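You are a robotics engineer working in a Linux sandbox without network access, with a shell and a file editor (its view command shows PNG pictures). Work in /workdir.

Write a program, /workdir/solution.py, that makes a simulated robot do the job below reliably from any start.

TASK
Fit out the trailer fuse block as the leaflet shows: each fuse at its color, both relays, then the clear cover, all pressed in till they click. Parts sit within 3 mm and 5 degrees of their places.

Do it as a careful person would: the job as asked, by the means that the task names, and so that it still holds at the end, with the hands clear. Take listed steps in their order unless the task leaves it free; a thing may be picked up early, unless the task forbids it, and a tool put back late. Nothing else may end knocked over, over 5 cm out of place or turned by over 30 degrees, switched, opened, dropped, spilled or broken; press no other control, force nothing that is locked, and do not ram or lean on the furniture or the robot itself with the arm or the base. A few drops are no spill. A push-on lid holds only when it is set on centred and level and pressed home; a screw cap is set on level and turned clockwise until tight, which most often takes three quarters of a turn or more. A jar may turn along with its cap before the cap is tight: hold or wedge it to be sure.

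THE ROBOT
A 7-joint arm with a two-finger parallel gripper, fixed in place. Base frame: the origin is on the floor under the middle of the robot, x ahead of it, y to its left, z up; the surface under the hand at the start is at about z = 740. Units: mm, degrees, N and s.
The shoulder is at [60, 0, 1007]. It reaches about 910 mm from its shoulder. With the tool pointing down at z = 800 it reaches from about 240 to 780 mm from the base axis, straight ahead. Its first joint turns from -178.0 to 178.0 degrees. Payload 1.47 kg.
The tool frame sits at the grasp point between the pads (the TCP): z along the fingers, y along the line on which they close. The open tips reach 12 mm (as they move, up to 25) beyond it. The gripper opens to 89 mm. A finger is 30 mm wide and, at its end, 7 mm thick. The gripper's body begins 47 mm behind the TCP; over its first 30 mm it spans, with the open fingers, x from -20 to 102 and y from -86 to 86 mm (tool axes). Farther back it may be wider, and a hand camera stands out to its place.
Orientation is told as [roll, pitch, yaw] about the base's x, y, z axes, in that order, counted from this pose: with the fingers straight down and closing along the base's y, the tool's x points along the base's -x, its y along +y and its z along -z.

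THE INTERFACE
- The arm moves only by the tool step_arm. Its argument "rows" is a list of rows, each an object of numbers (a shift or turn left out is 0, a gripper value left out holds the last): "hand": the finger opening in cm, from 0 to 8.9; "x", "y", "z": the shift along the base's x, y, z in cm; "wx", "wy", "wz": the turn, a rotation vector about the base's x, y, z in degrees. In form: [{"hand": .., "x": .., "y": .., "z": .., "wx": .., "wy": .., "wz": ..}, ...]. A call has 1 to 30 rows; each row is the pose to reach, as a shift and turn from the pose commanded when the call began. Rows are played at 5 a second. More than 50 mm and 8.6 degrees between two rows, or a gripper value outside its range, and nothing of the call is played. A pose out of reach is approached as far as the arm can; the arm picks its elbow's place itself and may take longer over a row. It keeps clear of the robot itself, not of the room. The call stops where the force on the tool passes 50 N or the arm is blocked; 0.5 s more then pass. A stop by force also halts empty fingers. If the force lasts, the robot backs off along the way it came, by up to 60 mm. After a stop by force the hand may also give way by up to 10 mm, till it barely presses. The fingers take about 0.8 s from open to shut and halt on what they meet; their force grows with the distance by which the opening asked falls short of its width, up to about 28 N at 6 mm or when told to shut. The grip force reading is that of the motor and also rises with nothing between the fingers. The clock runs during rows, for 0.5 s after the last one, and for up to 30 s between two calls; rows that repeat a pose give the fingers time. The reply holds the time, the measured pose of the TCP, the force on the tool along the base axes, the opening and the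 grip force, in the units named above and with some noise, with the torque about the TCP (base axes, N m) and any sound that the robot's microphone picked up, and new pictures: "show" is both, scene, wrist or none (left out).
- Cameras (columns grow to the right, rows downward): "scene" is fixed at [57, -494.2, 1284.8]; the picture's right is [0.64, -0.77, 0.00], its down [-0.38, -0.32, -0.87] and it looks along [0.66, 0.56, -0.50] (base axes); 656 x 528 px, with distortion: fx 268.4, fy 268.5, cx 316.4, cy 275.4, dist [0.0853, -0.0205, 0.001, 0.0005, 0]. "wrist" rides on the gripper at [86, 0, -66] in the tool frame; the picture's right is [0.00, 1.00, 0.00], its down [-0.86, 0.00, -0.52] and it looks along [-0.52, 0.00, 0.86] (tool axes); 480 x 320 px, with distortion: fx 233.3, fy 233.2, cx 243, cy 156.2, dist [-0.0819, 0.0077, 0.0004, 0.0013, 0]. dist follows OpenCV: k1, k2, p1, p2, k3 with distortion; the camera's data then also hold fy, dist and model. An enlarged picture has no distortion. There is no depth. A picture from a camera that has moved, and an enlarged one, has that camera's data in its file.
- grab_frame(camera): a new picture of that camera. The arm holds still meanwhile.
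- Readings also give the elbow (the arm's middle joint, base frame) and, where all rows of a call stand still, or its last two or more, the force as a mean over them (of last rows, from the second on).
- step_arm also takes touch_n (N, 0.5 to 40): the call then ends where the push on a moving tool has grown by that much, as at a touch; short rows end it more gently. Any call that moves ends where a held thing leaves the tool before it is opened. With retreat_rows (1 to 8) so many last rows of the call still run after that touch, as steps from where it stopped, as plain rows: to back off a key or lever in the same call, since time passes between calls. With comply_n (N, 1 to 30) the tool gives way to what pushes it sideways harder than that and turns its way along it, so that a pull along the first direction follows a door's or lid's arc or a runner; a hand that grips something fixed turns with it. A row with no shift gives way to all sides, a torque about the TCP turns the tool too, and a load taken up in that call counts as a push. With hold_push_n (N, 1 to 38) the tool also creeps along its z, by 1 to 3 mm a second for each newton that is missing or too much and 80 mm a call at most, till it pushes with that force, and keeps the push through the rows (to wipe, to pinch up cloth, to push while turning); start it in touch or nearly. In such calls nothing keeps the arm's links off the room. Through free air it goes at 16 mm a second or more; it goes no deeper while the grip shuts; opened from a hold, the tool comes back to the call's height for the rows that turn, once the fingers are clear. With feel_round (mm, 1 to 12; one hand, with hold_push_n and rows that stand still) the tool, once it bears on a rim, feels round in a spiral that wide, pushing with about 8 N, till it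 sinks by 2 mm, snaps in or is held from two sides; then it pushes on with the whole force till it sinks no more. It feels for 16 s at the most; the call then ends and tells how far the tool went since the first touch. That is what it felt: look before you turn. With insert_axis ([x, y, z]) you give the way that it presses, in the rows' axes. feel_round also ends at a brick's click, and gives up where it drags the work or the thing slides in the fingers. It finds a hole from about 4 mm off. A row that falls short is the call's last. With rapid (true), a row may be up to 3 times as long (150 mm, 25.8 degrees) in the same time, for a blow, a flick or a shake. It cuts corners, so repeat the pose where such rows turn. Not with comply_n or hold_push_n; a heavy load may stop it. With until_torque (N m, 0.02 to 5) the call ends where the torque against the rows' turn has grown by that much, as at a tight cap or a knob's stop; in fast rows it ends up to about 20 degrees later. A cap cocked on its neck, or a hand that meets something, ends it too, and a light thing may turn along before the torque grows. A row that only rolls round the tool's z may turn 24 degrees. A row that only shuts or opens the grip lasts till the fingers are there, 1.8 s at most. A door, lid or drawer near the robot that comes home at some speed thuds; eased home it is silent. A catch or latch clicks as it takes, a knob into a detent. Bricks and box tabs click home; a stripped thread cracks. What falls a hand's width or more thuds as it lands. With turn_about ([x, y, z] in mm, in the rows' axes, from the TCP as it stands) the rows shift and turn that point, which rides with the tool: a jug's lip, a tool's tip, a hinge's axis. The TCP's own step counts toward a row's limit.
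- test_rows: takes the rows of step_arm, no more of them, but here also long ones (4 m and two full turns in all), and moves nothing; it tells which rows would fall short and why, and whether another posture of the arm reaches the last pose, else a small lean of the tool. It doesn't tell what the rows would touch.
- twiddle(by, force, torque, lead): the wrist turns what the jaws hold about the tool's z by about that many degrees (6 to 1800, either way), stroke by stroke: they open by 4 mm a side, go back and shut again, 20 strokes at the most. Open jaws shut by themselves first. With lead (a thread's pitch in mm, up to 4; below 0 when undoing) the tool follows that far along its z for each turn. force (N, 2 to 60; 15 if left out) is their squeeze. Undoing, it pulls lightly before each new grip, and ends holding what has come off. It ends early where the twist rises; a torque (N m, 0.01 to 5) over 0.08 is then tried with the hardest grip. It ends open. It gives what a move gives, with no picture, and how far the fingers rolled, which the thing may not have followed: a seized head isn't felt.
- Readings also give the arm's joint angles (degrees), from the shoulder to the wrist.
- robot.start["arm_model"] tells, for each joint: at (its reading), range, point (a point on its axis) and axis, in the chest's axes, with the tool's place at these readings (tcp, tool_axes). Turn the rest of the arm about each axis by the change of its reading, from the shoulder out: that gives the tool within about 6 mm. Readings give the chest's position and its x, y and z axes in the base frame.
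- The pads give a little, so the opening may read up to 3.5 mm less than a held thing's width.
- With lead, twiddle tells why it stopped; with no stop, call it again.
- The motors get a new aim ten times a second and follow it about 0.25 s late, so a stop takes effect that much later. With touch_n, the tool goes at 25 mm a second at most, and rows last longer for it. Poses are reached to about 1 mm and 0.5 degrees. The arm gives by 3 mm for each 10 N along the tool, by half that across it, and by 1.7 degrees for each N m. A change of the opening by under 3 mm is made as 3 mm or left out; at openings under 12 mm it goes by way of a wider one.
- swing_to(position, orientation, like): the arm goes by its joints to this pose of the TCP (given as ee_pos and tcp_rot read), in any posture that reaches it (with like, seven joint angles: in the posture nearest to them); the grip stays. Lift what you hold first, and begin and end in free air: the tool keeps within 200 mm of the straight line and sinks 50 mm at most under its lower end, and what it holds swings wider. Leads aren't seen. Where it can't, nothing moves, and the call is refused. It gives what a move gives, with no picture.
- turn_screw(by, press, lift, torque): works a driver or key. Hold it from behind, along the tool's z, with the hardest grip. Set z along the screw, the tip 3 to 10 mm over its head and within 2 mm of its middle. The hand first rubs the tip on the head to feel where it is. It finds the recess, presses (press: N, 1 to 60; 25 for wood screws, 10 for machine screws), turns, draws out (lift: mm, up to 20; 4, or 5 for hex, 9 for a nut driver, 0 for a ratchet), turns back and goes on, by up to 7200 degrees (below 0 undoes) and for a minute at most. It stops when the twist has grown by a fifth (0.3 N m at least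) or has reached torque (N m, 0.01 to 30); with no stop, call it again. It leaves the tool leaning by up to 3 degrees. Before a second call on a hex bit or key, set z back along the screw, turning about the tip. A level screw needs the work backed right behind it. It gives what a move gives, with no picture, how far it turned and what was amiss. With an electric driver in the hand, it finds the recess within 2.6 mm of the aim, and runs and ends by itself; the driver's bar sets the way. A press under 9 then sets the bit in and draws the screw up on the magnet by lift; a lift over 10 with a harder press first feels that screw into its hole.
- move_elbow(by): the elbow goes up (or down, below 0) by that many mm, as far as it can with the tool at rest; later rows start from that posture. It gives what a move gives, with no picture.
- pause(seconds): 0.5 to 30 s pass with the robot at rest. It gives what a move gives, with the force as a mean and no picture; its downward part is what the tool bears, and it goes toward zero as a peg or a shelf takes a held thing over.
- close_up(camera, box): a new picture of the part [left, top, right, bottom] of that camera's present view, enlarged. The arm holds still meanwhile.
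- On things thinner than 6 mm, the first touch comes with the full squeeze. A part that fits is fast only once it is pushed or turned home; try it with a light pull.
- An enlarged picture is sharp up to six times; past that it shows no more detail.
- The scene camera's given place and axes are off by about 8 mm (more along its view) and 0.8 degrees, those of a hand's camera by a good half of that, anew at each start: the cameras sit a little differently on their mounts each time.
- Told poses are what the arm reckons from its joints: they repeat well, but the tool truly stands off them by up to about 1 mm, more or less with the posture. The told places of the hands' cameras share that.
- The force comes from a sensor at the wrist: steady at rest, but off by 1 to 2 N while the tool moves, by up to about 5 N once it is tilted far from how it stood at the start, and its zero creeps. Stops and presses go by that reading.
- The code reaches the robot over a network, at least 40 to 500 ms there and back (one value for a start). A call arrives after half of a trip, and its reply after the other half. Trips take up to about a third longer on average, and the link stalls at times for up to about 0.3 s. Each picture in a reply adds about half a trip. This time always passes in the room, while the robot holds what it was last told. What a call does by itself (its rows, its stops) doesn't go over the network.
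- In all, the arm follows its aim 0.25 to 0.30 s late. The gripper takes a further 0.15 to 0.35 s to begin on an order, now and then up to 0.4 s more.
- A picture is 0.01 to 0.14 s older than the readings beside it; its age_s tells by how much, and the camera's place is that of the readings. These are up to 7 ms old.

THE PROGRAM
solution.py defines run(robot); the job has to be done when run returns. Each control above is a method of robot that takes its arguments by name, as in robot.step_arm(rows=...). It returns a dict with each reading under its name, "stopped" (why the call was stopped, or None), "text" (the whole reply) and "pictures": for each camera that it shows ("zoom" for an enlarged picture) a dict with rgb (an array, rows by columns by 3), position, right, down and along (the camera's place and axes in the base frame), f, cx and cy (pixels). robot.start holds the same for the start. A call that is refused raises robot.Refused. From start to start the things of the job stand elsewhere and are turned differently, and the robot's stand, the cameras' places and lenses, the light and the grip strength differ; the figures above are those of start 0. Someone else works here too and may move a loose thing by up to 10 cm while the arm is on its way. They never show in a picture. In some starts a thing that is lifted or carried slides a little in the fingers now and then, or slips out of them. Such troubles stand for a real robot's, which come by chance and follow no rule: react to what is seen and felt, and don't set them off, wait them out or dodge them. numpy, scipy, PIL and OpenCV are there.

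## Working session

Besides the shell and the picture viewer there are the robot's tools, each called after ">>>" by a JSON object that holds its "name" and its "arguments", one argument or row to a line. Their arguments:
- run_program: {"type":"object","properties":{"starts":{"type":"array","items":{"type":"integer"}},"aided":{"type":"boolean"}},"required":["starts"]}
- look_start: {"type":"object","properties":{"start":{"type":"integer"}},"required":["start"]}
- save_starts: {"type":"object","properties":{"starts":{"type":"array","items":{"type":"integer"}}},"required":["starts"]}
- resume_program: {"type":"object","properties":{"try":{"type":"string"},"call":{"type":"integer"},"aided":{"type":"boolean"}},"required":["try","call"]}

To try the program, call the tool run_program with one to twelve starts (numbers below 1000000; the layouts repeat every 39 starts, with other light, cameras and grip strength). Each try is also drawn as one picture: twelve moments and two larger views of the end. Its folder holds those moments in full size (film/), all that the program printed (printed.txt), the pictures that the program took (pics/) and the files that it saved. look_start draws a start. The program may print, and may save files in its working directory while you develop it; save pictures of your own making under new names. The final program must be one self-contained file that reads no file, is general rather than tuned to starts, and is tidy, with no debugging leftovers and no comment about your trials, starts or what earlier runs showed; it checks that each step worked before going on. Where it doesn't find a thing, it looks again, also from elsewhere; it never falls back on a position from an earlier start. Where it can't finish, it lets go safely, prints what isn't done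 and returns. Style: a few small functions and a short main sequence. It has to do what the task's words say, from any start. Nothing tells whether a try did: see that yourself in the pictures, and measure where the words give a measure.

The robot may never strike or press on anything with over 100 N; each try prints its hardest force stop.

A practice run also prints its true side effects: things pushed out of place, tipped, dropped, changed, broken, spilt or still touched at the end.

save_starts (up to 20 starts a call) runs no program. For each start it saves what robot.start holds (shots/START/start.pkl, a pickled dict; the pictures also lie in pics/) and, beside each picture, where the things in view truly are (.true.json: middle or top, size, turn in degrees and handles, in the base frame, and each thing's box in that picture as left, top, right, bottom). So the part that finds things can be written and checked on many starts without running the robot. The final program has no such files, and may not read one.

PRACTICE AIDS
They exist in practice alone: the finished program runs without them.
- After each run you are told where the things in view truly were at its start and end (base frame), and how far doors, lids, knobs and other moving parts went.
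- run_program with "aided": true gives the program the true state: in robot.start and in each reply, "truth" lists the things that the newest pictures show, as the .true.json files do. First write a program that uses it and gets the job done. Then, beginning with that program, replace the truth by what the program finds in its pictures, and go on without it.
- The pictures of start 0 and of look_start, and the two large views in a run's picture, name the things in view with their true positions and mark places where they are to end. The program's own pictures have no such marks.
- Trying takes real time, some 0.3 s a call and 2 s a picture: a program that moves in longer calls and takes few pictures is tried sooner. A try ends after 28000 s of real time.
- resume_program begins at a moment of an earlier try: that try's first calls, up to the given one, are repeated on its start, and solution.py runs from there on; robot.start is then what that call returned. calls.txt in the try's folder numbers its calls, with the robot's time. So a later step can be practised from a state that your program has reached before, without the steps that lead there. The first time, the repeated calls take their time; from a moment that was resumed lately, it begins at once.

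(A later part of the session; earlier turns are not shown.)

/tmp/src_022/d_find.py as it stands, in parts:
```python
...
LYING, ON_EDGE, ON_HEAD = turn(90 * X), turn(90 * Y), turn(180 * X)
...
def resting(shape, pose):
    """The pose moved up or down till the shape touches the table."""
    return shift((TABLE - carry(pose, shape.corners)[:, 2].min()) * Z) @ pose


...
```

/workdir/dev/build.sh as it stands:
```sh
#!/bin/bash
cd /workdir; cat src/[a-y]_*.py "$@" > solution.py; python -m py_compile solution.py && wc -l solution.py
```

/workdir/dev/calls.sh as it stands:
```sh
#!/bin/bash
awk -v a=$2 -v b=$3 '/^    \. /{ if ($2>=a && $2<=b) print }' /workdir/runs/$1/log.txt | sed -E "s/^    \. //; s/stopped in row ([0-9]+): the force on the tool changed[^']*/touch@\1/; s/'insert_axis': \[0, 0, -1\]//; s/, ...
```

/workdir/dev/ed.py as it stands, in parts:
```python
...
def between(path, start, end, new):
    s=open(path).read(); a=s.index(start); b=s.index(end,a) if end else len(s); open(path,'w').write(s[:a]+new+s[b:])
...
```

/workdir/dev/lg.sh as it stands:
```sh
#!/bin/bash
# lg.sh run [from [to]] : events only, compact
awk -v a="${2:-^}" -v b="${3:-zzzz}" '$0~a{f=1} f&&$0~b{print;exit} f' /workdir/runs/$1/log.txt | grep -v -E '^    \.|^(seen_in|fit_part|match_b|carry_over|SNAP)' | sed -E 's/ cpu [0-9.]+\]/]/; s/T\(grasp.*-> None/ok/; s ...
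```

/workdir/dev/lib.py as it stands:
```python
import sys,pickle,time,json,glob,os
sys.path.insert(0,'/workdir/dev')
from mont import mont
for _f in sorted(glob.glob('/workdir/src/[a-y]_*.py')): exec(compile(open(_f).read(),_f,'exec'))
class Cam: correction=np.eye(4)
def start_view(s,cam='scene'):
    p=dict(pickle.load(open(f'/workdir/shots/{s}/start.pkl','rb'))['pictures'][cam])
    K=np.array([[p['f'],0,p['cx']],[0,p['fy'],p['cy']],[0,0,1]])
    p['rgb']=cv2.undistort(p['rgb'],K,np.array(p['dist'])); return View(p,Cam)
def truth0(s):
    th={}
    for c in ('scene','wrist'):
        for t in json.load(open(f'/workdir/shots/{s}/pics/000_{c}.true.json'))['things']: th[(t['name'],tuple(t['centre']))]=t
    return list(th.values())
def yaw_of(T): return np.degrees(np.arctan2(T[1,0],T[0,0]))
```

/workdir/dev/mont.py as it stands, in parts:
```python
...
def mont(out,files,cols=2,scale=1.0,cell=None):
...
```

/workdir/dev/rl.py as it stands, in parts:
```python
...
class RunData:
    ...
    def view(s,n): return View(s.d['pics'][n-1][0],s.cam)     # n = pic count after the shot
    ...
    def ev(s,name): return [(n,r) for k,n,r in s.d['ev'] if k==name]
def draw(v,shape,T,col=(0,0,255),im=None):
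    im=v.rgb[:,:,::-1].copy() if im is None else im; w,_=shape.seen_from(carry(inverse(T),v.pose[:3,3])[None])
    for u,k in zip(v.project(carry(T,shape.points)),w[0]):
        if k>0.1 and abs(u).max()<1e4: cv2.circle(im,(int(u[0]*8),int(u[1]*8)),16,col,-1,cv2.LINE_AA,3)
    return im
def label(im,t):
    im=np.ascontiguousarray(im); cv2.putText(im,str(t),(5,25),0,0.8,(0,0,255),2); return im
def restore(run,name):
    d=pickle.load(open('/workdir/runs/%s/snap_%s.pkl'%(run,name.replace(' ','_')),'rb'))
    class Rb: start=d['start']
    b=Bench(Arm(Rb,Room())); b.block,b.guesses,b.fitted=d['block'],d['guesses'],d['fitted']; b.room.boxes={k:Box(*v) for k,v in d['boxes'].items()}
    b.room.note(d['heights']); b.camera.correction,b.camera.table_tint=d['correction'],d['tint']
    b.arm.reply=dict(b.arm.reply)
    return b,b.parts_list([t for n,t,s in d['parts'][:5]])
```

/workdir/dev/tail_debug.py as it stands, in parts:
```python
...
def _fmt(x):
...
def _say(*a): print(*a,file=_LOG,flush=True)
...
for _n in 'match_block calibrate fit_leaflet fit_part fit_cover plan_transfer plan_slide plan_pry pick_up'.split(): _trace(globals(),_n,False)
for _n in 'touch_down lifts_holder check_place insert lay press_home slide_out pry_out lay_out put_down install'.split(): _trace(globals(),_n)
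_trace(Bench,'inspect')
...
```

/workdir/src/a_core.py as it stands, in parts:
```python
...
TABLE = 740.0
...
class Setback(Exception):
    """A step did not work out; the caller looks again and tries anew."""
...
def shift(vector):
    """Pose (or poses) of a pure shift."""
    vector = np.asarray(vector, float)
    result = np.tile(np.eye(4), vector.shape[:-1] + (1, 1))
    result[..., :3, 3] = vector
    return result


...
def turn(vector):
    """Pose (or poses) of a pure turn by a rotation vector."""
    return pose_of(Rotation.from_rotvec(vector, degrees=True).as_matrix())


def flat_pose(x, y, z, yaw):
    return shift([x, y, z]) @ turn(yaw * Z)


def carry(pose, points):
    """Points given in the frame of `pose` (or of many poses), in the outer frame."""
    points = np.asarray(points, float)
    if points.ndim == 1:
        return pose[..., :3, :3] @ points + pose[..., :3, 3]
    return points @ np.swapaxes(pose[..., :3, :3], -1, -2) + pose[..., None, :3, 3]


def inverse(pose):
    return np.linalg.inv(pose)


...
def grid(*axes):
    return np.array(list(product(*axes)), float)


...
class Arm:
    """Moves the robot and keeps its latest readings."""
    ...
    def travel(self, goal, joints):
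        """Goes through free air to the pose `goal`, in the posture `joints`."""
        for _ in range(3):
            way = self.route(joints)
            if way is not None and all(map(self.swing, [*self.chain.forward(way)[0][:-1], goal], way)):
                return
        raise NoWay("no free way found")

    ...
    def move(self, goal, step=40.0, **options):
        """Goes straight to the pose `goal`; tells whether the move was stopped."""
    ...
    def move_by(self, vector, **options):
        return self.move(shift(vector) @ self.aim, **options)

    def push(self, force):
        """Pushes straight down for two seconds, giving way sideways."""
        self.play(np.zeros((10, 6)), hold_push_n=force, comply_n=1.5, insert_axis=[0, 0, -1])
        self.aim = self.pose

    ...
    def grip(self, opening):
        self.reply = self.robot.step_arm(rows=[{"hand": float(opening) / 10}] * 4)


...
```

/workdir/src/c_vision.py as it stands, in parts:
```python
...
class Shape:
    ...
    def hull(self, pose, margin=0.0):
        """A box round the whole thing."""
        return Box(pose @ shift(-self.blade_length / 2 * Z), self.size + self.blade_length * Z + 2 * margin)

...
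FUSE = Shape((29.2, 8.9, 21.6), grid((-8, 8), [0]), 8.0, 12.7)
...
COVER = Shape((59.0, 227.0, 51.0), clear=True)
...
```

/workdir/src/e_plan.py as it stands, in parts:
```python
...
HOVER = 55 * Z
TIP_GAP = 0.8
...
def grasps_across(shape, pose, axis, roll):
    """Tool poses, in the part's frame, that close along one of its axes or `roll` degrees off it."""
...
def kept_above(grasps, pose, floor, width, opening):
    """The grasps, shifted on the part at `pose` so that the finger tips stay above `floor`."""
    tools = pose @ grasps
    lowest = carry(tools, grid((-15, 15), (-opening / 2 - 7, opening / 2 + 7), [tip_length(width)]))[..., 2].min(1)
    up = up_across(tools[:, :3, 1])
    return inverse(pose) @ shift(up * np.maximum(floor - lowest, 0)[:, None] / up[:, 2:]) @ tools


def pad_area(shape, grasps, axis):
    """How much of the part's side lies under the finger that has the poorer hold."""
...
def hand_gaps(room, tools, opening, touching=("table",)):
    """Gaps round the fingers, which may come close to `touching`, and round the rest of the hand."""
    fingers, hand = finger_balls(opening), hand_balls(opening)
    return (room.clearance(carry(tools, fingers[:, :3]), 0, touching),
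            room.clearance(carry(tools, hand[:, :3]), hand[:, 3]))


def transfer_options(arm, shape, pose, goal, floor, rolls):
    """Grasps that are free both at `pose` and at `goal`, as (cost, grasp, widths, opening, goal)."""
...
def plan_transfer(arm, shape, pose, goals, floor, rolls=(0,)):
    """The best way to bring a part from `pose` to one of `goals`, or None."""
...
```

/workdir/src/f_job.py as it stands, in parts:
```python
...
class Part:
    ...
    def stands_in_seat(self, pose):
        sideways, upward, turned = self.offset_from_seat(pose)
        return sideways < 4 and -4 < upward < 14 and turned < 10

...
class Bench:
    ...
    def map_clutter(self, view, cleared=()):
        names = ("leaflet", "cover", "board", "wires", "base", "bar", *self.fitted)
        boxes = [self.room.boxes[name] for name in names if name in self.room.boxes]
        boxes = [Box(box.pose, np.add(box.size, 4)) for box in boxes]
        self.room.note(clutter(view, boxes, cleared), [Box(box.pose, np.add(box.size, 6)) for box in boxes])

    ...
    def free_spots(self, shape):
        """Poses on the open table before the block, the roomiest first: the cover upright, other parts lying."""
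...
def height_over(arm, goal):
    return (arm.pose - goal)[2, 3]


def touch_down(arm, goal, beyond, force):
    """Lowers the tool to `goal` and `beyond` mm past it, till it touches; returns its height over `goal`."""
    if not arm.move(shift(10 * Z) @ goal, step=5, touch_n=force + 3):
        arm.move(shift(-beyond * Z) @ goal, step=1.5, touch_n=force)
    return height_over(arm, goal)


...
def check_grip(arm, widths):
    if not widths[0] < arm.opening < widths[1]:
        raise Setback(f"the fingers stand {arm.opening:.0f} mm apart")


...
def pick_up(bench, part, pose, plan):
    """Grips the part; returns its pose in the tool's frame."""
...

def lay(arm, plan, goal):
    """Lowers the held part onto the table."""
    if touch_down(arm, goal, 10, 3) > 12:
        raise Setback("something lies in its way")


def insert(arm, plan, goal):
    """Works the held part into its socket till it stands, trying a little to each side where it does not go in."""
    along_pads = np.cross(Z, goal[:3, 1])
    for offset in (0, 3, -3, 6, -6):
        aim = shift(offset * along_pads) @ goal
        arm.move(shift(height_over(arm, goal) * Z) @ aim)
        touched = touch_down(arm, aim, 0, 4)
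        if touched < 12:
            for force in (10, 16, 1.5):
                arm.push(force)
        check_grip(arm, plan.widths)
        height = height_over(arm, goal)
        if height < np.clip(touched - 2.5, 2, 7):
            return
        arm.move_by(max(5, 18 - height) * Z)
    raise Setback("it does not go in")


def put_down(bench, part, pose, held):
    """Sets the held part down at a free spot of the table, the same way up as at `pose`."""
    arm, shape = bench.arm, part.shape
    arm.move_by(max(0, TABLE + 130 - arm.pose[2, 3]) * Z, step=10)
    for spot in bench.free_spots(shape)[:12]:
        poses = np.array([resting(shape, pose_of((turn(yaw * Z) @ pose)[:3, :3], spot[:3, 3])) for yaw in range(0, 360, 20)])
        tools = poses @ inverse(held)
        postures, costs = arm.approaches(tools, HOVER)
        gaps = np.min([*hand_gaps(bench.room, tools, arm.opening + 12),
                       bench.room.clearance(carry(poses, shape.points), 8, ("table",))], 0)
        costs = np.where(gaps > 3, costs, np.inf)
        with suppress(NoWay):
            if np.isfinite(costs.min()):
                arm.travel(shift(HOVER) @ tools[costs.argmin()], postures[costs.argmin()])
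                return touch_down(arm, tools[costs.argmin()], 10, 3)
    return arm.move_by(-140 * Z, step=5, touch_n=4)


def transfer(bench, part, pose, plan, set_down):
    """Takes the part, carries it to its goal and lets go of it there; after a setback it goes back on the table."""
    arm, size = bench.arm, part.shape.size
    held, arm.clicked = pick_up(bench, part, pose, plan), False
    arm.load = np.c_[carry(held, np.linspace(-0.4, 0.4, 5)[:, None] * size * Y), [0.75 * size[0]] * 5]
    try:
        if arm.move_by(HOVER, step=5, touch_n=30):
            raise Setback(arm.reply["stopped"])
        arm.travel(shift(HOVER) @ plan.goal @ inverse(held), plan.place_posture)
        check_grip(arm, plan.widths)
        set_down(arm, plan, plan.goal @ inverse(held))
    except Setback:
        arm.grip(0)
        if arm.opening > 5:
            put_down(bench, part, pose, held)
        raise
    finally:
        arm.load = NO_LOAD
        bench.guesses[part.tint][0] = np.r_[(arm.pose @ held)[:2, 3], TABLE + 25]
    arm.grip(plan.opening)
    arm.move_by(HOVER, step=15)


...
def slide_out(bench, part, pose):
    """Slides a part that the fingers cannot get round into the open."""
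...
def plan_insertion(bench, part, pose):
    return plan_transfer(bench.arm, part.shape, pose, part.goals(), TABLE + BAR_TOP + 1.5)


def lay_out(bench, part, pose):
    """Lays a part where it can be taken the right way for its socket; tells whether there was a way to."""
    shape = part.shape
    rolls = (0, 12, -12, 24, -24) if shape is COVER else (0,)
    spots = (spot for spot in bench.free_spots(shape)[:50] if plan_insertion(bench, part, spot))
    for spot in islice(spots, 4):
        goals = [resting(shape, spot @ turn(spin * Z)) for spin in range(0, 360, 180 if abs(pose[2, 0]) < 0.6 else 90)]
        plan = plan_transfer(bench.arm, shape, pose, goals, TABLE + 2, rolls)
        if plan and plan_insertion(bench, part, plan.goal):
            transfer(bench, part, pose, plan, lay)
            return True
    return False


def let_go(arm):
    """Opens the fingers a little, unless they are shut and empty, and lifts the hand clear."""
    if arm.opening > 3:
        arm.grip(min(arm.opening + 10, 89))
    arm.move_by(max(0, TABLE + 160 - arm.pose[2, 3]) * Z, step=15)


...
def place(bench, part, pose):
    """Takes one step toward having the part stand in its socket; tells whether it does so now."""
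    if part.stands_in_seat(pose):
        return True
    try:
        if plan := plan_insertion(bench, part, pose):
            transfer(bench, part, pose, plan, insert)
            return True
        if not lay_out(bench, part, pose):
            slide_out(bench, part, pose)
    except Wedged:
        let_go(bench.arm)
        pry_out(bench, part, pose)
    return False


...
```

```bash
cd /workdir; dev/lg.sh 033_start23 'SNAP yellow' | cut -c1-150 | head -90
```

```text
inspect yellow fuse [600.6,323.5,755] -> P([597.4,321.3,771.2] r[0,0,180]) [p31 c184]
plan_transfer -> T(grasp [-0.3,-0,-7.7] z[-0.03,-0,-1] w9 o21 q[31,36,0,88,-1,55,32] q[1,14,0,116,0,47,1]) [p31 c184]
check_place yellow fuse -> P([597.4,321.3,771.2] r[0,0,180]) [p32 c188]
touch_down 0 3 -> -0.39 [p32 c191]
lifts_holder 0.00 -> True [p32 c194]
pick_up !! it sticks in its holder
plan_pry -> (P([597.4,312.3,785.2] r[127,-127,0]),[30.5,36.6,-0.4,86.8,0.3,56.6,120],[-0,-1,-0]) [p32 c196]
touch_down 5 3 -> -1.20 [p32 c201]
lifts_holder 0.20 -> True [p32 c211]
touch_down 5 3 -> -1.20 [p32 c215]
lifts_holder 0.10 -> True [p32 c225]
touch_down 5 3 -> -1.00 [p32 c229]
lifts_holder 0.20 -> False [p32 c238]
touch_down 10 3 -> 12.90 [p32 c245]
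put_down yellow fuse P([597.4,312.3,785.2] r[0,0,0]) P([0,0,0] r[127,-127,0]) -> 12.90 [p32 c245]
pry_out yellow fuse P([597.4,321.3,771.2] r[0,0,180]) -> None [p32 c247]
inspect yellow fuse [449.5,110.7,755] -> P([439.3,137,744.5] r[20,-117,-117]) [p36 c259]
plan_transfer -> None [p36 c259]
plan_transfer -> T(grasp [-0,10.1,-2.2] z[0,-0.41,-0.91] w29 o41 q[-24,23,3,131,60,76,-155] q[-3,19,-8,110,31,60,61]) [p36 c259]
plan_transfer -> T(grasp [0,-1.7,0.3] z[0,-1,0.03] w29 o41 q[18,2,1,142,3,37,87] q[14,1,-1,143,-3,37,-75]) [p36 c259]
plan_transfer -> T(grasp [-0,10.1,-2.2] z[0,-0.41,-0.91] w29 o41 q[-24,23,3,131,60,76,-155] q[-3,19,-8,110,31,60,61]) [p36 c259]
check_place yellow fuse -> P([439.1,137.2,744.5] r[20,-117,-117]) [p37 c263]
touch_down 0 3 -> 0.11 [p37 c266]
pick_up -> P([0.1,0,23.4] r[-68,-68,70]) [p37 c267]
touch_down 10 3 -> -0.00 [p37 c272]
lay ok [p37 c272]
lay_out yellow fuse P([439.3,137,744.5] r[20,-117,-117]) -> True [p37 c274]
inspect yellow fuse [449.4,81,765] -> P([448.7,81.9,744.5] r[90,0,0]) [p41 c288]
plan_transfer -> T(grasp [-0,10.1,-2.2] z[-0,-0.41,-0.91] w29 o41 q[-24,23,3,131,60,76,-155] q[-3,19,-8,110,31,60,61]) [p41 c288]
check_place yellow fuse -> P([448.3,82,744.5] r[90,0,0]) [p42 c292]
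touch_down 4.18 3 -> -1.05 [p42 c295]
pick_up -> P([-9.9,0,27.3] r[-114,-114,24]) [p42 c297]
touch_down 0 4 -> 3.92 [p42 c306]
insert ok [p42 c309]
touch_down 5 3 -> 3.80 [p42 c315]
press_home yellow fuse -> None [p42 c318]
install yellow fuse -> True [p42 c318]
inspect red fuse [422.4,394.1,755] -> P([420.2,396.3,744.5] r[40,103,103]) [p46 c332]
plan_transfer -> None [p46 c332]
plan_transfer -> T(grasp [0,10.1,-2.2] z[0,-0.41,-0.91] w29 o41 q[65,31,-44,132,-44,63,145] q[-6,20,-8,108,30,62,59]) [p46 c332]
plan_transfer -> T(grasp [0,-1.7,-0.3] z[0,-1,-0.03] w29 o41 q[48,24,0,110,0,48,0] q[-8,0,-1,144,-3,36,-97]) [p46 c332]
plan_transfer -> T(grasp [0,10.1,-2.2] z[0,-0.41,-0.91] w29 o41 q[65,31,-44,132,-44,63,145] q[-6,20,-8,108,30,62,59]) [p46 c332]
check_place red fuse -> P([419.7,395.9,744.5] r[40,103,103]) [p47 c336]
touch_down 0 3 -> 0.41 [p47 c339]
pick_up -> P([0.2,0,23.8] r[-71,71,-69]) [p47 c340]
lay_out !! the held thing left the tool; the commanded pose is now the measured one
inspect red fuse [464.9,77.3,765] -> P([457.8,94.8,750.8] r[81,161,0]) [p51 c360]
plan_transfer -> None [p51 c360]
plan_transfer -> T(grasp [0,10.1,-2.2] z[0,-0.41,-0.91] w29 o41 q[-92,57,44,91,5,97,-137] q[-6,20,-8,108,30,62,59]) [p51 c360]
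plan_transfer -> None [p51 c360]
plan_transfer -> T(grasp [0,10.1,-2.2] z[0,-0.41,-0.91] w29 o41 q[65,31,-44,132,-44,63,145] q[-6,20,-8,108,30,62,59]) [p51 c360]
plan_transfer -> None [p51 c360]
plan_transfer -> T(grasp [0,10.1,-2.2] z[0,-0.41,-0.91] w29 o41 q[-62,30,47,135,50,59,-146] q[-6,20,-8,108,30,62,59]) [p51 c360]
plan_transfer -> None [p51 c360]
plan_transfer -> T(grasp [0,10.1,-2.2] z[0,-0.41,-0.91] w29 o41 q[-85,55,38,87,10,98,-139] q[-6,20,-8,108,30,62,59]) [p51 c360]
plan_transfer -> None [p51 c360]
lay_out red fuse P([457.8,94.8,750.8] r[81,161,0]) -> False [p51 c360]
plan_slide -> (P([457.8,94.8,785.9] r[90,156,0]),[13.3,0.1,0.2,139.8,0,40.1,-106.6],[10.3,28.2,0]) [p51 c360]
touch_down 6 3 -> 12.60 [p51 c365]
slide_out red fuse P([457.8,94.8,750.8] r[81,161,0]) -> None [p51 c366]
inspect red fuse [457.8,94.8,750.8] -> P([458.4,94.9,750.8] r[-161,81,0]) [p55 c379]
plan_transfer -> None [p55 c379]
plan_transfer -> T(grasp [0,10.1,-2.2] z[0,-0.41,-0.91] w29 o41 q[67,33,-43,129,-40,66,144] q[-6,20,-8,108,30,62,59]) [p55 c379]
plan_transfer -> None [p55 c379]
plan_transfer -> T(grasp [-0,10.1,-2.2] z[0,-0.41,-0.91] w29 o41 q[-24,23,3,131,60,76,-155] q[-6,20,-8,108,30,62,59]) [p55 c379]
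plan_transfer -> None [p55 c379]
plan_transfer -> T(grasp [0,10.1,-2.2] z[0,-0.41,-0.91] w29 o41 q[-85,55,38,87,10,98,-139] q[-6,20,-8,108,30,62,59]) [p55 c379]
plan_transfer -> None [p55 c379]
plan_transfer -> T(grasp [0,10.1,-2.2] z[0,-0.41,-0.91] w29 o41 q[-92,57,44,91,5,97,-137] q[-6,20,-8,108,30,62,59]) [p55 c379]
plan_transfer -> None [p55 c379]
lay_out red fuse P([458.4,94.9,750.8] r[-161,81,0]) -> False [p55 c379]
plan_slide -> (P([458.4,94.9,785.9] r[90,156,0]),[13.3,0.2,0.2,139.7,0,40.1,-106.6],[10.3,28.2,0]) [p55 c379]
touch_down 6 3 -> 12.50 [p55 c384]
slide_out red fuse P([458.4,94.9,750.8] r[-161,81,0]) -> None [p55 c385]
inspect red fuse [458.4,94.9,750.8] -> P([458.4,94.8,750.8] r[-81,-161,0]) [p59 c399]
plan_transfer -> None [p59 c399]
plan_transfer -> T(grasp [0,10.1,-2.2] z[0,-0.41,-0.91] w29 o41 q[65,31,-44,132,-44,63,145] q[-6,20,-8,108,30,62,59]) [p59 c399]
plan_transfer -> None [p59 c399]
plan_transfer -> T(grasp [-0,10.1,-2.2] z[0,-0.41,-0.91] w29 o41 q[-24,23,3,131,60,76,-155] q[-6,20,-8,108,30,62,59]) [p59 c399]
plan_transfer -> None [p59 c399]
plan_transfer -> T(grasp [0,10.1,-2.2] z[0,-0.41,-0.91] w29 o41 q[63,30,-46,134,-48,60,145] q[-6,20,-8,108,30,62,59]) [p59 c399]
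plan_transfer -> None [p59 c399]
plan_transfer -> T(grasp [0,10.1,-2.2] z[0,-0.41,-0.91] w29 o41 q[69,34,-41,126,-37,69,143] q[-6,20,-8,108,30,62,59]) [p59 c399]
plan_transfer -> None [p59 c399]
lay_out red fuse P([458.4,94.8,750.8] r[-81,-161,0]) -> False [p59 c399]
plan_slide -> (P([458.4,94.8,785.9] r[90,156,0]),[13.2,0.2,0.2,139.7,0,40.1,-106.6],[10.3,28.2,0]) [p59 c399]
touch_down 6 3 -> 12.70 [p59 c404]
slide_out red fuse P([458.4,94.8,750.8] r[-81,-161,0]) -> None [p59 c405]
inspect red fuse [458.4,94.8,750.8] -> P([458.4,94.7,750.8] r[-81,-161,0]) [p63 c419]
plan_transfer -> None [p63 c419]
```

```bash
cd /workdir && dev/lg.sh 033_start3 'SNAP cover' | cut -c1-170
```

```text
fit_cover -> (P([654.6,-447.5,765.5] r[0,0,7]),0.58) [p77 c565]
inspect cover [653.7,-447.8,765.5] -> P([654.6,-447.5,765.5] r[0,0,7]) [p77 c565]
plan_transfer -> T(grasp [-0,-2.8,-3.3] z[-0,-0.24,-0.97] w59 o71 q[-33,59,-2,51,-10,61,-127] q[-5,18,-5,113,-16,48,-89]) [p77 c565]
touch_down 0 3 -> -0.19 [p77 c571]
pick_up -> P([1.8,0,21.2] r[-120,-120,15]) [p77 c572]
touch_down 0 4 -> 5.50 [p77 c582]
touch_down 0 4 -> 7.10 [p77 c589]
touch_down 0 4 -> 7.30 [p77 c596]
touch_down 0 4 -> 7.10 [p77 c603]
touch_down 0 4 -> 6.60 [p77 c610]
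insert !! it does not go in
touch_down 10 3 -> 7.10 [p77 c622]
put_down cover P([654.6,-447.5,765.5] r[0,0,7]) P([1.8,0,21.2] r[-120,-120,15]) -> 7.10 [p77 c622]
fit_cover -> (P([389,-229.3,765.5] r[0,0,107]),0.57) [p81 c642]
inspect cover [389.7,-229.7,765] -> P([389,-229.3,765.5] r[0,0,107]) [p81 c642]
plan_transfer -> T(grasp [-0,0.4,-6.5] z[-0,0.03,-1] w59 o71 q[-33,0,-1,140,-2,41,-50] q[-14,19,0,110,-2,50,-103]) [p81 c642]
touch_down 0 3 -> 0.09 [p81 c648]
pick_up -> P([-0,0,18.7] r[126,-126,-2]) [p81 c649]
touch_down 0 4 -> 2.70 [p81 c657]
touch_down 0 4 -> 4.40 [p81 c664]
touch_down 0 4 -> 5.00 [p81 c671]
touch_down 0 4 -> 4.80 [p81 c678]
touch_down 0 4 -> 4.80 [p81 c685]
insert !! it does not go in
touch_down 10 3 -> 9.10 [p81 c698]
put_down cover P([389,-229.3,765.5] r[0,0,107]) P([-0,0,18.7] r[126,-126,-2]) -> 9.10 [p81 c698]
fit_cover -> (P([369.2,-258.1,765.5] r[0,0,168]),0.63) [p85 c715]
inspect cover [369.7,-258.8,765] -> P([369.2,-258.1,765.5] r[0,0,168]) [p85 c715]
plan_transfer -> T(grasp [0,0.4,-6.5] z[0,0.03,-1] w59 o71 q[-39,-1,-1,142,-3,38,-114] q[-14,19,0,110,-2,50,-103]) [p85 c715]
touch_down 0 3 -> 0.09 [p85 c721]
pick_up -> P([-0.2,0,18.8] r[126,-126,-2]) [p85 c722]
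touch_down 0 4 -> 0.50 [p85 c731]
insert ok [p85 c734]
touch_down 5 3 -> 0.70 [p85 c743]
press_home cover -> None [p85 c747]
install cover -> True [p85 c747]
END red fu:[2,19,46],t0 yellow:[2,43,46],t0 green:[2,91,46],t0 orange:[1,-5,46],t0 blue f:[2,67,46],t0 relay:[1,-86,49],t0 relay:[2,-43,49],t0 fuse b:[1,-1,50],t0
```

```bash
cd /workdir && dev/calls.sh 033_start3 579 597 | cut -c1-140; echo; dev/calls.sh 033_start3 655 668 | cut -c1-140; echo; dev/calls.sh 033_start3 729 747 | cut -c1-140
```

```text
579 swing  1015.7 [579.2,-135.7,868.3] [0.0,-13.9,-89.9] F [-0.1,0.3,-1.4] w 58.5  
580  1016.7 [579.3,-136.2,868.4] [0.0,-13.9,-89.9] F [-0.2,-0.1,-1.4] w 58.5  
581 {touch_n: 7} 1019.5 [578.7,-135.9,822.8] [0.0,-13.9,-89.9] F [-0.1,-0.3,-1.1] w 58.5  
582 {touch_n: 4} 1021.4 [579.7,-136.3,818.5] [0.0,-13.9,-89.9] F [0.2,-0.3,0.2] w 58.5  [touch@7]
583 {hold_push_n: 10,comply_n: 1.5,} 1024.0 [580.3,-136.4,818.3] [0.0,-13.9,-89.9] F [-0.7,-0.3,9.8] w 58.5  
584 {hold_push_n: 16,comply_n: 1.5,} 1026.6 [580.3,-136.6,818.2] [0.0,-13.9,-89.9] F [-1.2,0.1,15.7] w 58.5  
585 {hold_push_n: 1.5,comply_n: 1.5,} 1029.2 [579.4,-136.6,818.4] [0.0,-13.9,-89.9] F [1.0,0.2,2.2] w 58.5  
586  1030.2 [578.7,-136.9,829.7] [-0.1,-13.9,-89.9] F [0.1,-0.1,-1.5] w 58.5  
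587  1031.2 [578.7,-135.0,829.3] [0.1,-14.3,-90.0] F [0.4,-3.3,-0.9] w 58.5  
588 {touch_n: 7} 1032.4 [578.7,-134.9,823.0] [0.0,-14.3,-90.0] F [-0.2,-2.7,-0.2] w 58.5  
589 {touch_n: 4} 1033.9 [579.5,-135.4,820.1] [0.3,-14.6,-90.1] F [0.2,-2.9,-1.7] w 58.5  [touch@5]
590 {hold_push_n: 10,comply_n: 1.5,} 1036.5 [580.1,-136.2,818.4] [-0.1,-13.8,-90.0] F [-0.1,-1.2,8.5] w 58.5  
591 {hold_push_n: 16,comply_n: 1.5,} 1039.1 [580.4,-136.5,818.3] [-0.1,-13.8,-90.0] F [-1.9,-0.1,16.6] w 58.5  
592 {hold_push_n: 1.5,comply_n: 1.5,} 1041.8 [579.1,-136.8,818.9] [0.2,-13.5,-90.1] F [1.8,0.0,1.5] w 58.5  
593  1042.8 [578.3,-136.6,828.7] [0.3,-13.5,-90.1] F [0.0,-0.1,-1.5] w 58.5  
594  1043.8 [579.0,-137.9,827.1] [0.1,-13.9,-90.0] F [-0.1,2.8,-1.6] w 58.5  
595 {touch_n: 7} 1045.0 [578.5,-137.9,821.8] [0.1,-13.7,-90.0] F [-0.4,3.1,-0.5] w 58.5  
596 {touch_n: 4} 1046.2 [579.3,-137.4,820.3] [0.5,-13.5,-89.9] F [0.6,2.2,-1.1] w 58.5  [touch@4]
597 {hold_push_n: 10,comply_n: 1.5,} 1048.8 [580.3,-137.0,818.3] [-0.2,-13.9,-89.9] F [-0.7,0.6,9.1] w 58.5  

655  1142.5 [579.2,-138.3,865.2] [-0.4,-2.0,-89.9] F [-0.2,-0.3,-1.4] w 58.5  
656 {touch_n: 7} 1145.2 [579.0,-138.5,820.7] [-0.4,-2.1,-89.9] F [-0.1,-0.4,-1.2] w 58.5  
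657 {touch_n: 4} 1147.4 [579.7,-139.5,813.4] [-0.1,-2.0,-89.9] F [0.2,-0.9,-0.1] w 58.5  [touch@8]
658 {hold_push_n: 10,comply_n: 1.5,} 1150.0 [580.4,-139.9,813.1] [-0.1,-2.0,-89.9] F [-1.1,-0.1,9.4] w 58.5  
659 {hold_push_n: 16,comply_n: 1.5,} 1152.6 [580.4,-140.1,813.0] [-0.1,-2.0,-89.8] F [-0.6,-0.3,14.6] w 58.5  
660 {hold_push_n: 1.5,comply_n: 1.5,} 1155.2 [579.5,-139.8,813.3] [-0.1,-1.9,-89.8] F [2.6,-0.6,0.9] w 58.5  
661  1156.2 [578.5,-139.3,827.3] [-0.3,-1.6,-90.0] F [3.9,-0.1,-2.7] w 58.5  
662  1157.2 [578.5,-138.5,826.9] [0.1,-1.9,-90.0] F [3.3,-4.0,-1.0] w 58.5  
663 {touch_n: 7} 1158.4 [578.4,-138.1,821.5] [0.1,-2.2,-90.0] F [3.4,-4.2,0.9] w 58.5  
664 {touch_n: 4} 1160.2 [578.9,-139.3,815.1] [0.2,-2.3,-90.0] F [3.0,-1.7,-1.7] w 58.5  [touch@6]
665 {hold_push_n: 10,comply_n: 1.5,} 1162.8 [580.5,-139.7,813.4] [-0.3,-1.8,-90.0] F [-0.4,-0.5,8.2] w 58.5  
666 {hold_push_n: 16,comply_n: 1.5,} 1165.4 [580.7,-139.9,813.3] [-0.4,-1.8,-90.0] F [-2.5,0.0,15.7] w 58.5  
667 {hold_push_n: 1.5,comply_n: 1.5,} 1168.0 [579.7,-139.5,813.4] [-0.4,-1.8,-90.1] F [1.7,-2.2,1.6] w 58.5  
668  1169.0 [578.9,-138.8,826.1] [-0.7,-1.4,-90.0] F [2.9,-2.5,-2.5] w 58.5  

729  1269.1 [579.2,-137.9,865.8] [0.0,-2.0,-90.2] F [-0.2,-0.5,-1.4] w 58.9  
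730 {touch_n: 7} 1271.7 [579.3,-138.3,820.7] [0.0,-2.0,-90.2] F [-0.1,-0.2,-1.6] w 58.9  
731 {touch_n: 4} 1273.9 [579.4,-138.7,811.3] [0.0,-2.0,-90.2] F [0.2,-0.6,-1.5] w 58.9  
732 {hold_push_n: 10,comply_n: 1.5,} 1276.5 [580.6,-139.0,809.0] [-0.1,-2.0,-90.2] F [-1.6,-0.6,8.4] w 58.9  
733 {hold_push_n: 16,comply_n: 1.5,} 1279.1 [580.7,-139.2,808.9] [-0.2,-2.0,-90.2] F [-2.6,0.5,15.4] w 58.9  
734 {hold_push_n: 1.5,comply_n: 1.5,} 1281.7 [579.6,-138.9,809.6] [-0.4,-2.1,-90.2] F [2.4,-0.7,0.9] w 58.5  
735  1283.5 [578.1,-138.9,807.7] [-1.1,-2.0,-90.2] F [-0.1,-0.5,-0.9] w 71.0  
736  1285.1 [577.9,-138.7,863.2] [-1.0,-2.0,-90.2] F [-0.1,-0.4,-1.0] w 71.0  
737  1287.3 [577.9,-138.8,863.1] [-1.1,-2.0,-90.2] F [0.0,-0.2,-1.1] w 0.0  
738 swing  1288.7 [579.3,-114.4,892.5] [-4.1,6.5,-110.0] F [-0.1,-0.4,-0.6] w 0.0  
739 swing  1289.7 [554.5,-108.3,879.1] [-8.1,-0.4,-118.1] F [0.1,-0.4,-0.4] w 0.0  
740 swing  1291.0 [545.4,-122.3,868.5] [-3.4,-8.6,-136.7] F [-0.3,-0.1,-0.7] w 0.0  
741 swing  1292.5 [579.5,-139.4,895.4] [0.0,0.3,-179.9] F [-0.1,-0.6,-0.8] w 0.0  
742 {touch_n: 6} 1295.1 [578.5,-139.2,849.9] [0.0,0.2,-179.8] F [-0.2,-0.4,-0.7] w 0.0  
743 {touch_n: 3} 1297.3 [578.9,-139.3,840.5] [0.0,0.2,-179.8] F [0.0,-0.5,0.0] w 0.0  [touch@8]
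744 {hold_push_n: 16,comply_n: 1.5,} 1299.9 [579.5,-139.2,840.0] [0.3,0.3,-179.8] F [-1.7,-0.6,16.4] w 0.0  
745 {hold_push_n: 22,comply_n: 1.5,} 1302.5 [579.3,-139.4,839.1] [0.3,0.0,-179.8] F [-2.6,0.1,22.4] w 0.0  [heard: snap]
746 {hold_push_n: 5,comply_n: 1.5,} 1305.1 [578.3,-139.2,839.3] [-0.1,-0.4,-179.8] F [0.5,-0.9,4.8] w 0.0  
747  1306.3 [575.7,-138.3,890.0] [-0.2,-0.9,-179.8] F [0.0,-0.6,-0.6] w 0.0  
```

```bash
cd /workdir && cat > /tmp/a.py <<'E'
import sys; sys.path.insert(0,'/workdir/dev')
from rl import *
r=RunData('033_start23'); b,parts=restore('033_start23','red fuse')
pose=[x for n,x in r.ev('fit_part') if n==51][0][0]
ims=[]
for n in (48,49,50,51):
    v=r.view(n); v.camera=b.camera; ims.append(label(cv2.resize(draw(v,FUSE,pose),(480,320)),n))
mont('/workdir/pics/m.png',ims,2)
v=r.view(48); v.camera=b.camera
b.map_clutter(v,[FUSE.hull(pose,2)])
spot=b.free_spots(FUSE)[0]
for spin in (0,180):
    goal=resting(FUSE,spot@turn(spin*Z))
    print(len(list(transfer_options(b.arm,FUSE,pose,goal,TABLE+2,(0,)))))
    grasps=grasps_across(FUSE,pose,0,0); print(len(grasps))
    grasps = grasps[(goal @ grasps)[:, 2, 2] < -0.35]; print(len(grasps))
    for frame, level in ((pose, TABLE + TIP_GAP), (goal, TABLE+2)):
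        grasps = kept_above(grasps, frame, level, 29.2, 41)
    a=pad_area(FUSE,grasps,0); print(a.max())
    k=a>42; g=grasps[k]; print(k.sum())
    if k.any():
      print(np.c_[np.degrees(np.arccos(-(pose@g)[:,2,2])),hand_gaps(b.room,pose@g,41)[0],hand_gaps(b.room,pose@g,41)[1],hand_gaps(b.room,goal@g,41)[1],a[k]][::8].round())
E
python /tmp/a.py
```

```text
0
1360
480
55.606611570247935
50
[[ 30.  16.  23. -33.  43.]
 [ 30.  16.   9.  -1.  43.]
 [ 26.  16.  24. -41.  51.]
 [ 26.  16.  17.  -8.  51.]
 [ 22.  17.  26. -50.  56.]
 [ 22.  17.  24. -16.  56.]
 [ 22.  17.  24. -16.  56.]]
0
1360
480
55.606611570247935
50
[[ 22.  42.  38. -16.  56.]
 [ 22.  42.  38. -16.  56.]
 [ 22.  42.  38. -50.  56.]
 [ 26.  42.  37.  -8.  51.]
 [ 26.  42.  37. -41.  51.]
 [ 30.  43.  30.  -1.  43.]
 [ 30.  43.  36. -33.  43.]]
```

```bash
cd /workdir && python - <<'E'
import sys; sys.path.insert(0,'dev'); from ed import *
between(F,'def lay_out(','def let_go(','''def plan_lay_out(bench, part, pose):
    """How to lay a part where it can be taken the right way for its socket, or None.

    A fuse that stands on its head is set down aslant, so that it tips over.
    """
    shape = part.shape
    rolls = (0, 12, -12, 24, -24) if shape is COVER else (0,)
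    slant = 40 if shape is FUSE and pose[2, 2] < -0.8 else 0
    spins = range(0, 360, 180 if abs(pose[2, 0]) < 0.6 else 90)
    spots = (spot for spot in bench.free_spots(shape)[:50] if plan_insertion(bench, part, spot))
    for spot in islice(spots, 4):
        goals = [resting(shape, spot @ turn(slant * X) @ turn(spin * Z)) for spin in spins]
        plan = plan_transfer(bench.arm, shape, pose, goals, TABLE + 2, rolls)
        if plan and (slant or plan_insertion(bench, part, plan.goal)):
            return plan
    return None


''')
sub(F,'''        if not lay_out(bench, part, pose):
            slide_out(bench, part, pose)
''','''        if plan := plan_lay_out(bench, part, pose):
            transfer(bench, part, pose, plan, lay)
        else:
            slide_out(bench, part, pose)
''')
between(F,'def lay(arm','def put_down(','''def lay(arm, plan, goal):
    """Lowers the held part onto the table."""
    if touch_down(arm, goal, 10, 3) > 12:
        raise Setback("something lies in its way")


def insert(arm, plan, goal):
    """Works the held part into its socket till it stands, trying a little to each side where it does not go in."""
    along_pads = np.cross(Z, goal[:3, 1])
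    for offset in (0, 3, -3, 6, -6):
        aim = shift(offset * along_pads) @ goal
        arm.move(shift(height_over(arm, goal) * Z) @ aim)
        touched = touch_down(arm, aim, 0, 4)
        if touched < 12:
            for force in (10, 16, 1.5):
                arm.push(force)
        check_grip(arm, plan.widths)
        height = height_over(arm, goal)
        if height < np.clip(touched - 2.5, 2, 7):
            return
        arm.move_by(max(5, 18 - height) * Z)
    raise Setback("it does not go in")


def set_on(arm, plan, goal):
    """Lowers the cover over the sockets, trying a little to each side where its rim lands on them."""
    for offset in grid((0, 4, -4, 8, -8), (0,)) @ [np.cross(Z, goal[:3, 1]), goal[:3, 1]]:
        aim = shift(offset) @ goal
        arm.move(shift(height_over(arm, goal) * Z) @ aim)
        if touch_down(arm, aim, 0, 4) < 14:
            for force in (10, 16, 1.5):
                arm.push(force)
            return check_grip(arm, plan.widths)
        arm.move_by(8 * Z)
    raise Setback("it does not go on")


''')
sub(T," lay_out put_down"," plan_lay_out put_down")
E
cat > /tmp/a.py <<'E'
import sys; sys.path.insert(0,'/workdir/dev')
from rl import *
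b,parts=restore('033_start23','red fuse')
for part in (parts[3],parts[5]):
  for nm,st in (('lying',LYING),('edge',ON_EDGE),('up',np.eye(4)),('head',ON_HEAD)):
    s=''
    for (x,y) in ((440,-60),(400,300),(700,420),(380,-420)):
      for yaw in range(0,360,90):
        pose=resting(part.shape,flat_pose(x,y,0,yaw+20)@st)
        s+='I' if plan_insertion(b,part,pose) else 'L' if plan_lay_out(b,part,pose) else '-'
      s+=' '
    print(part.name,nm,s,flush=True)
E
python /tmp/a.py
```

```text
red fuse lying LLII LLLI -L-I LIII 
red fuse edge IIII IIII L-I- IIII 
red fuse up IIII IIII IIII IIII 
red fuse head LLLL LLLL -L-L LLLL 
relay 1 lying IIII IIII -L-I IIII 
relay 1 edge IIII IIII L-I- IIII 
relay 1 up IIII IIII IIII IIII 
relay 1 head LLLL LLLL -L-L LLLL 
```

```bash
cd /workdir && python - <<'E'
import sys; sys.path.insert(0,'dev'); from ed import *
between(F,'def lay(arm','def put_down(','''def insert(arm, part, plan, goal):
    """Works the held part into its socket till it stands, trying a little to each side where it does not go in."""
    along_pads = np.cross(Z, goal[:3, 1])
    for offset in (0, 3, -3, 6, -6):
        aim = shift(offset * along_pads) @ goal
        arm.move(shift(height_over(arm, goal) * Z) @ aim)
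        touched = touch_down(arm, aim, 0, 4)
        if touched < 12:
            for force in (10, 16, 1.5):
                arm.push(force)
        check_grip(arm, plan.widths)
        height = height_over(arm, goal)
        if height < (12 if part.shape is COVER else np.clip(touched - 2.5, 2, 7)):
            return
        arm.move_by(max(5, 18 - height) * Z)
    raise Setback("it does not go in")


''')
sub(F,'def transfer(bench, part, pose, plan, set_down):','def transfer(bench, part, pose, plan):')
sub(F,'''    held, arm.clicked = pick_up(bench, part, pose, plan), False
''','''    held, arm.clicked = pick_up(bench, part, pose, plan), False
    goal = plan.goal @ inverse(held)
''')
sub(F,'''        arm.travel(shift(HOVER) @ plan.goal @ inverse(held), plan.place_posture)
        check_grip(arm, plan.widths)
        set_down(arm, plan, plan.goal @ inverse(held))
''','''        arm.travel(shift(HOVER) @ goal, plan.place_posture)
        check_grip(arm, plan.widths)
        if part.stands_in_seat(plan.goal):
            insert(arm, part, plan, goal)
        elif touch_down(arm, goal, 10, 3) > 12:
            raise Setback("something lies in its way")
''')
sub(F,'transfer(bench, part, pose, plan, insert)','transfer(bench, part, pose, plan)')
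sub(F,'transfer(bench, part, pose, plan, lay)','transfer(bench, part, pose, plan)')
sub(T,"insert lay press_home","insert press_home")
E
cat > dev/tail_drop.py <<'E'

# stress test: lets go of the load in mid-carry now and then
_rng=np.random.default_rng(); _drops={}
_swing=Arm.swing
def _dswing(s,pose,posture):
    ok=_swing(s,pose,posture)
    name=len(_STATE['bench'].fitted)
    if len(s.load) and s.opening>5 and _drops.get(name,0)<(2 if name==7 else 1) and _rng.random()<(0.35 if name==7 else 0.12):
        _drops[name]=_drops.get(name,0)+1; _say('DROP',name,_fmt(carry(inverse(_STATE['bench'].block),s.pose[:3,3])))
        s.grip(min(89,s.opening+14)); s.grip(0)
    return ok
Arm.swing=_dswing
E
dev/build.sh dev/tail_debug.py dev/tail_drop.py
```

```text
1467 solution.py
```

>>> {"name": "run_program", "arguments": {
  "starts": [1,2,4,9],
  "aided": true
}}

```text
start 1: the program ran to its end; ended at 657 s after 427 calls; force stops 2, the hardest at 50 N; side effects: fb red on the floor; picture: runs/034_start1/film.png
truly, at the start (base frame, mm): red fuse middle [602.0, 180.0, 744.0], turned 12.0 degrees; yellow fuse middle [703.0, 27.0, 744.0], turned -166.0 degrees; green fuse middle [705.0, -49.0, 744.0], turned 40.0 degrees; orange fuse middle [456.0, -117.0, 744.0], turned 122.0 degrees; blue fuse middle [591.0, -86.0, 749.0], turned 143.0 degrees; relay middle [371.0, -381.0, 752.0], turned -63.0 degrees; relay middle [433.0, -426.0, 752.0], turned -101.0 degrees; fuse block cover middle [664.0, -518.0, 765.0], turned -90.0 degrees; relay holder middle [555.0, -480.0, 750.0], turned -90.0 degrees
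truly, at the end (base frame, mm): yellow fuse middle [580.0, -196.0, 785.0], turned -90.0 degrees; green fuse middle [580.0, -148.0, 785.0], turned -90.0 degrees; orange fuse middle [456.0, -117.0, 744.0], turned 122.0 degrees; blue fuse middle [580.0, -172.0, 786.0], turned -90.0 degrees; relay middle [371.0, -381.0, 752.0], turned -63.0 degrees; relay middle [433.0, -426.0, 752.0], turned -101.0 degrees; fuse block cover middle [664.0, -518.0, 765.0], turned -90.0 degrees; relay holder middle [555.0, -480.0, 750.0], turned -90.0 degrees; purple fuse middle [590.0, 69.0, 765.0], turned -90.0 degrees; fuse holder middle [590.0, 51.0, 750.0], turned -90.0 degrees; leaflet middle [891.0, -113.0, 873.0], turned -89.0 degrees
green fuse: the fingers stand 0 mm apart
red fuse: the fingers stand 0 mm apart
Not done: red fuse, orange fuse, relay 1, relay 2, cover

start 2: the program ran to its end; ended at 1031 s after 681 calls; force stops 0; side effects: none; picture: runs/034_start2/film.png
truly, at the start (base frame, mm): red fuse middle [516.0, 122.0, 744.0], turned 171.0 degrees; yellow fuse middle [360.0, 137.0, 744.0], turned -125.0 degrees; green fuse middle [659.0, 102.0, 744.0], turned -101.0 degrees; orange fuse middle [434.0, 72.0, 744.0], turned 90.0 degrees; blue fuse middle [517.0, 21.0, 744.0], turned 94.0 degrees; relay middle [544.0, -310.0, 752.0], turned 166.0 degrees; relay middle [514.0, -407.0, 752.0], turned 86.0 degrees; fuse block cover middle [651.0, -360.0, 765.0], turned -101.0 degrees; relay holder middle [454.0, -393.0, 750.0], turned -90.0 degrees; leaflet middle [836.0, -173.0, 873.0], turned -87.0 degrees
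truly, at the end (base frame, mm): red fuse middle [531.0, -120.0, 786.0], turned -90.0 degrees; yellow fuse middle [531.0, -96.0, 786.0], turned -90.0 degrees; green fuse middle [530.0, -48.0, 785.0], turned -90.0 degrees; orange fuse middle [418.0, -47.0, 744.0], turned 48.0 degrees; blue fuse middle [531.0, -72.0, 786.0], turned -90.0 degrees; relay middle [544.0, -310.0, 752.0], turned 166.0 degrees; relay middle [514.0, -407.0, 752.0], turned 86.0 degrees; fuse block cover middle [651.0, -360.0, 765.0], turned -101.0 degrees; relay holder middle [454.0, -393.0, 750.0], turned -90.0 degrees; leaflet middle [836.0, -173.0, 873.0], turned -87.0 degrees; fuse holder middle [643.0, 174.0, 750.0], turned -126.0 degrees; purple fuse middle [653.0, 188.0, 765.0], turned -126.0 degrees
blue fuse: the fingers stand 0 mm apart
red fuse: the fingers stand 0 mm apart
orange fuse: the fingers stand 0 mm apart
orange fuse: it is out of reach
orange fuse: it is out of reach
orange fuse: it is out of reach
orange fuse: it is out of reach
orange fuse: it is out of reach
orange fuse: it is out of reach
orange fuse: it is out of reach
orange fuse: it is out of reach
orange fuse: it is out of reach
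orange fuse: it is out of reach
orange fuse: it is out of reach
Not done: orange fuse, relay 1, relay 2, cover

start 4: the program ran to its end; ended at 1657 s after 903 calls; force stops 0; side effects: none; picture: runs/034_start4/film.png
truly, at the start (base frame, mm): red fuse middle [629.0, 199.0, 744.0], turned -3.0 degrees; yellow fuse middle [345.0, 61.0, 744.0], turned 91.0 degrees; green fuse middle [351.0, -85.0, 744.0], turned -11.0 degrees; orange fuse middle [379.0, -5.0, 744.0], turned -157.0 degrees; blue fuse middle [644.0, -80.0, 744.0], turned -155.0 degrees; relay middle [367.0, -344.0, 752.0], turned 96.0 degrees; relay middle [505.0, -506.0, 768.0], turned -90.0 degrees; fuse block cover middle [617.0, -580.0, 765.0], turned -102.0 degrees; purple fuse middle [540.0, 68.0, 765.0], turned -90.0 degrees; fuse holder middle [540.0, 50.0, 750.0], turned -90.0 degrees
truly, at the end (base frame, mm): red fuse middle [530.0, -220.0, 786.0], turned -90.0 degrees; yellow fuse middle [530.0, -196.0, 785.0], turned -90.0 degrees; green fuse middle [530.0, -148.0, 785.0], turned 90.0 degrees; orange fuse middle [372.0, -84.0, 744.0], turned 29.0 degrees; blue fuse middle [530.0, -172.0, 786.0], turned 90.0 degrees; relay middle [367.0, -344.0, 752.0], turned 96.0 degrees; relay middle [505.0, -506.0, 768.0], turned -90.0 degrees; fuse block cover middle [617.0, -580.0, 765.0], turned -102.0 degrees; purple fuse middle [540.0, 68.0, 765.0], turned -90.0 degrees; fuse holder middle [540.0, 50.0, 750.0], turned -90.0 degrees; relay holder middle [505.0, -480.0, 750.0], turned -90.0 degrees; leaflet middle [846.0, -297.0, 873.0], turned -109.0 degrees
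green fuse: something lies in its way
green fuse: the fingers stand 0 mm apart
blue fuse: the fingers stand 0 mm apart
blue fuse: the held thing left the tool; the commanded pose is now the measured one
yellow fuse: the fingers stand 0 mm apart
red fuse: the held thing left the tool; the commanded pose is now the measured one
red fuse: the fingers stand 0 mm apart
orange fuse: the held thing left the tool; the commanded pose is now the measured one
orange fuse: the fingers stand 0 mm apart
orange fuse: it is out of reach
orange fuse: it is out of reach
orange fuse: it is out of reach
orange fuse: it is out of reach
orange fuse: it is out of reach
orange fuse: it is out of reach
orange fuse: it is out of reach
orange fuse: it is out of reach
orange fuse: it is out of reach
orange fuse: it is out of reach
Not done: orange fuse, relay 1, relay 2, cover

start 9: the program ran to its end; ended at 1119 s after 723 calls; force stops 1, the hardest at 52 N; side effects: none; picture: runs/034_start9/film.png
truly, at the start (base frame, mm): red fuse middle [541.0, 435.0, 744.0], turned -137.0 degrees; yellow fuse middle [607.0, 273.0, 744.0], turned -19.0 degrees; green fuse middle [467.0, 279.0, 744.0], turned -9.0 degrees; orange fuse middle [665.0, 205.0, 744.0], turned 72.0 degrees; blue fuse middle [661.0, 131.0, 744.0], turned 155.0 degrees; relay middle [678.0, -243.0, 752.0], turned -129.0 degrees; relay middle [552.0, -412.0, 752.0], turned -134.0 degrees; fuse block cover middle [739.0, -394.0, 765.0], turned -129.0 degrees; purple fuse middle [525.0, 254.0, 765.0], turned -118.0 degrees; fuse holder middle [517.0, 238.0, 750.0], turned -118.0 degrees
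truly, at the end (base frame, mm): red fuse middle [580.0, -20.0, 785.0], turned -90.0 degrees; yellow fuse middle [580.0, 4.0, 785.0], turned -90.0 degrees; green fuse middle [580.0, 52.0, 785.0], turned -90.0 degrees; orange fuse middle [336.0, 99.0, 744.0], turned 161.0 degrees; blue fuse middle [580.0, 28.0, 785.0], turned 90.0 degrees; relay middle [678.0, -243.0, 752.0], turned -129.0 degrees; relay middle [552.0, -412.0, 752.0], turned -134.0 degrees; fuse block cover middle [739.0, -394.0, 765.0], turned -129.0 degrees; relay holder middle [555.0, -280.0, 750.0], turned -90.0 degrees; purple fuse middle [526.0, 253.0, 765.0], turned -119.0 degrees; fuse holder middle [518.0, 237.0, 750.0], turned -119.0 degrees; leaflet middle [902.0, -20.0, 873.0], turned -106.0 degrees
green fuse: the fingers stand 0 mm apart
green fuse: the fingers met something beside it
blue fuse: the fingers stand 0 mm apart
yellow fuse: the fingers stand 0 mm apart
red fuse: the fingers stand 0 mm apart
orange fuse: the fingers stand 0 mm apart
orange fuse: it is out of reach
orange fuse: it is out of reach
orange fuse: it is out of reach
orange fuse: it is out of reach
orange fuse: it is out of reach
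orange fuse: it is out of reach
orange fuse: it is out of reach
orange fuse: it is out of reach
orange fuse: it is out of reach
orange fuse: it is out of reach
Not done: orange fuse, relay 1, relay 2, cover
```

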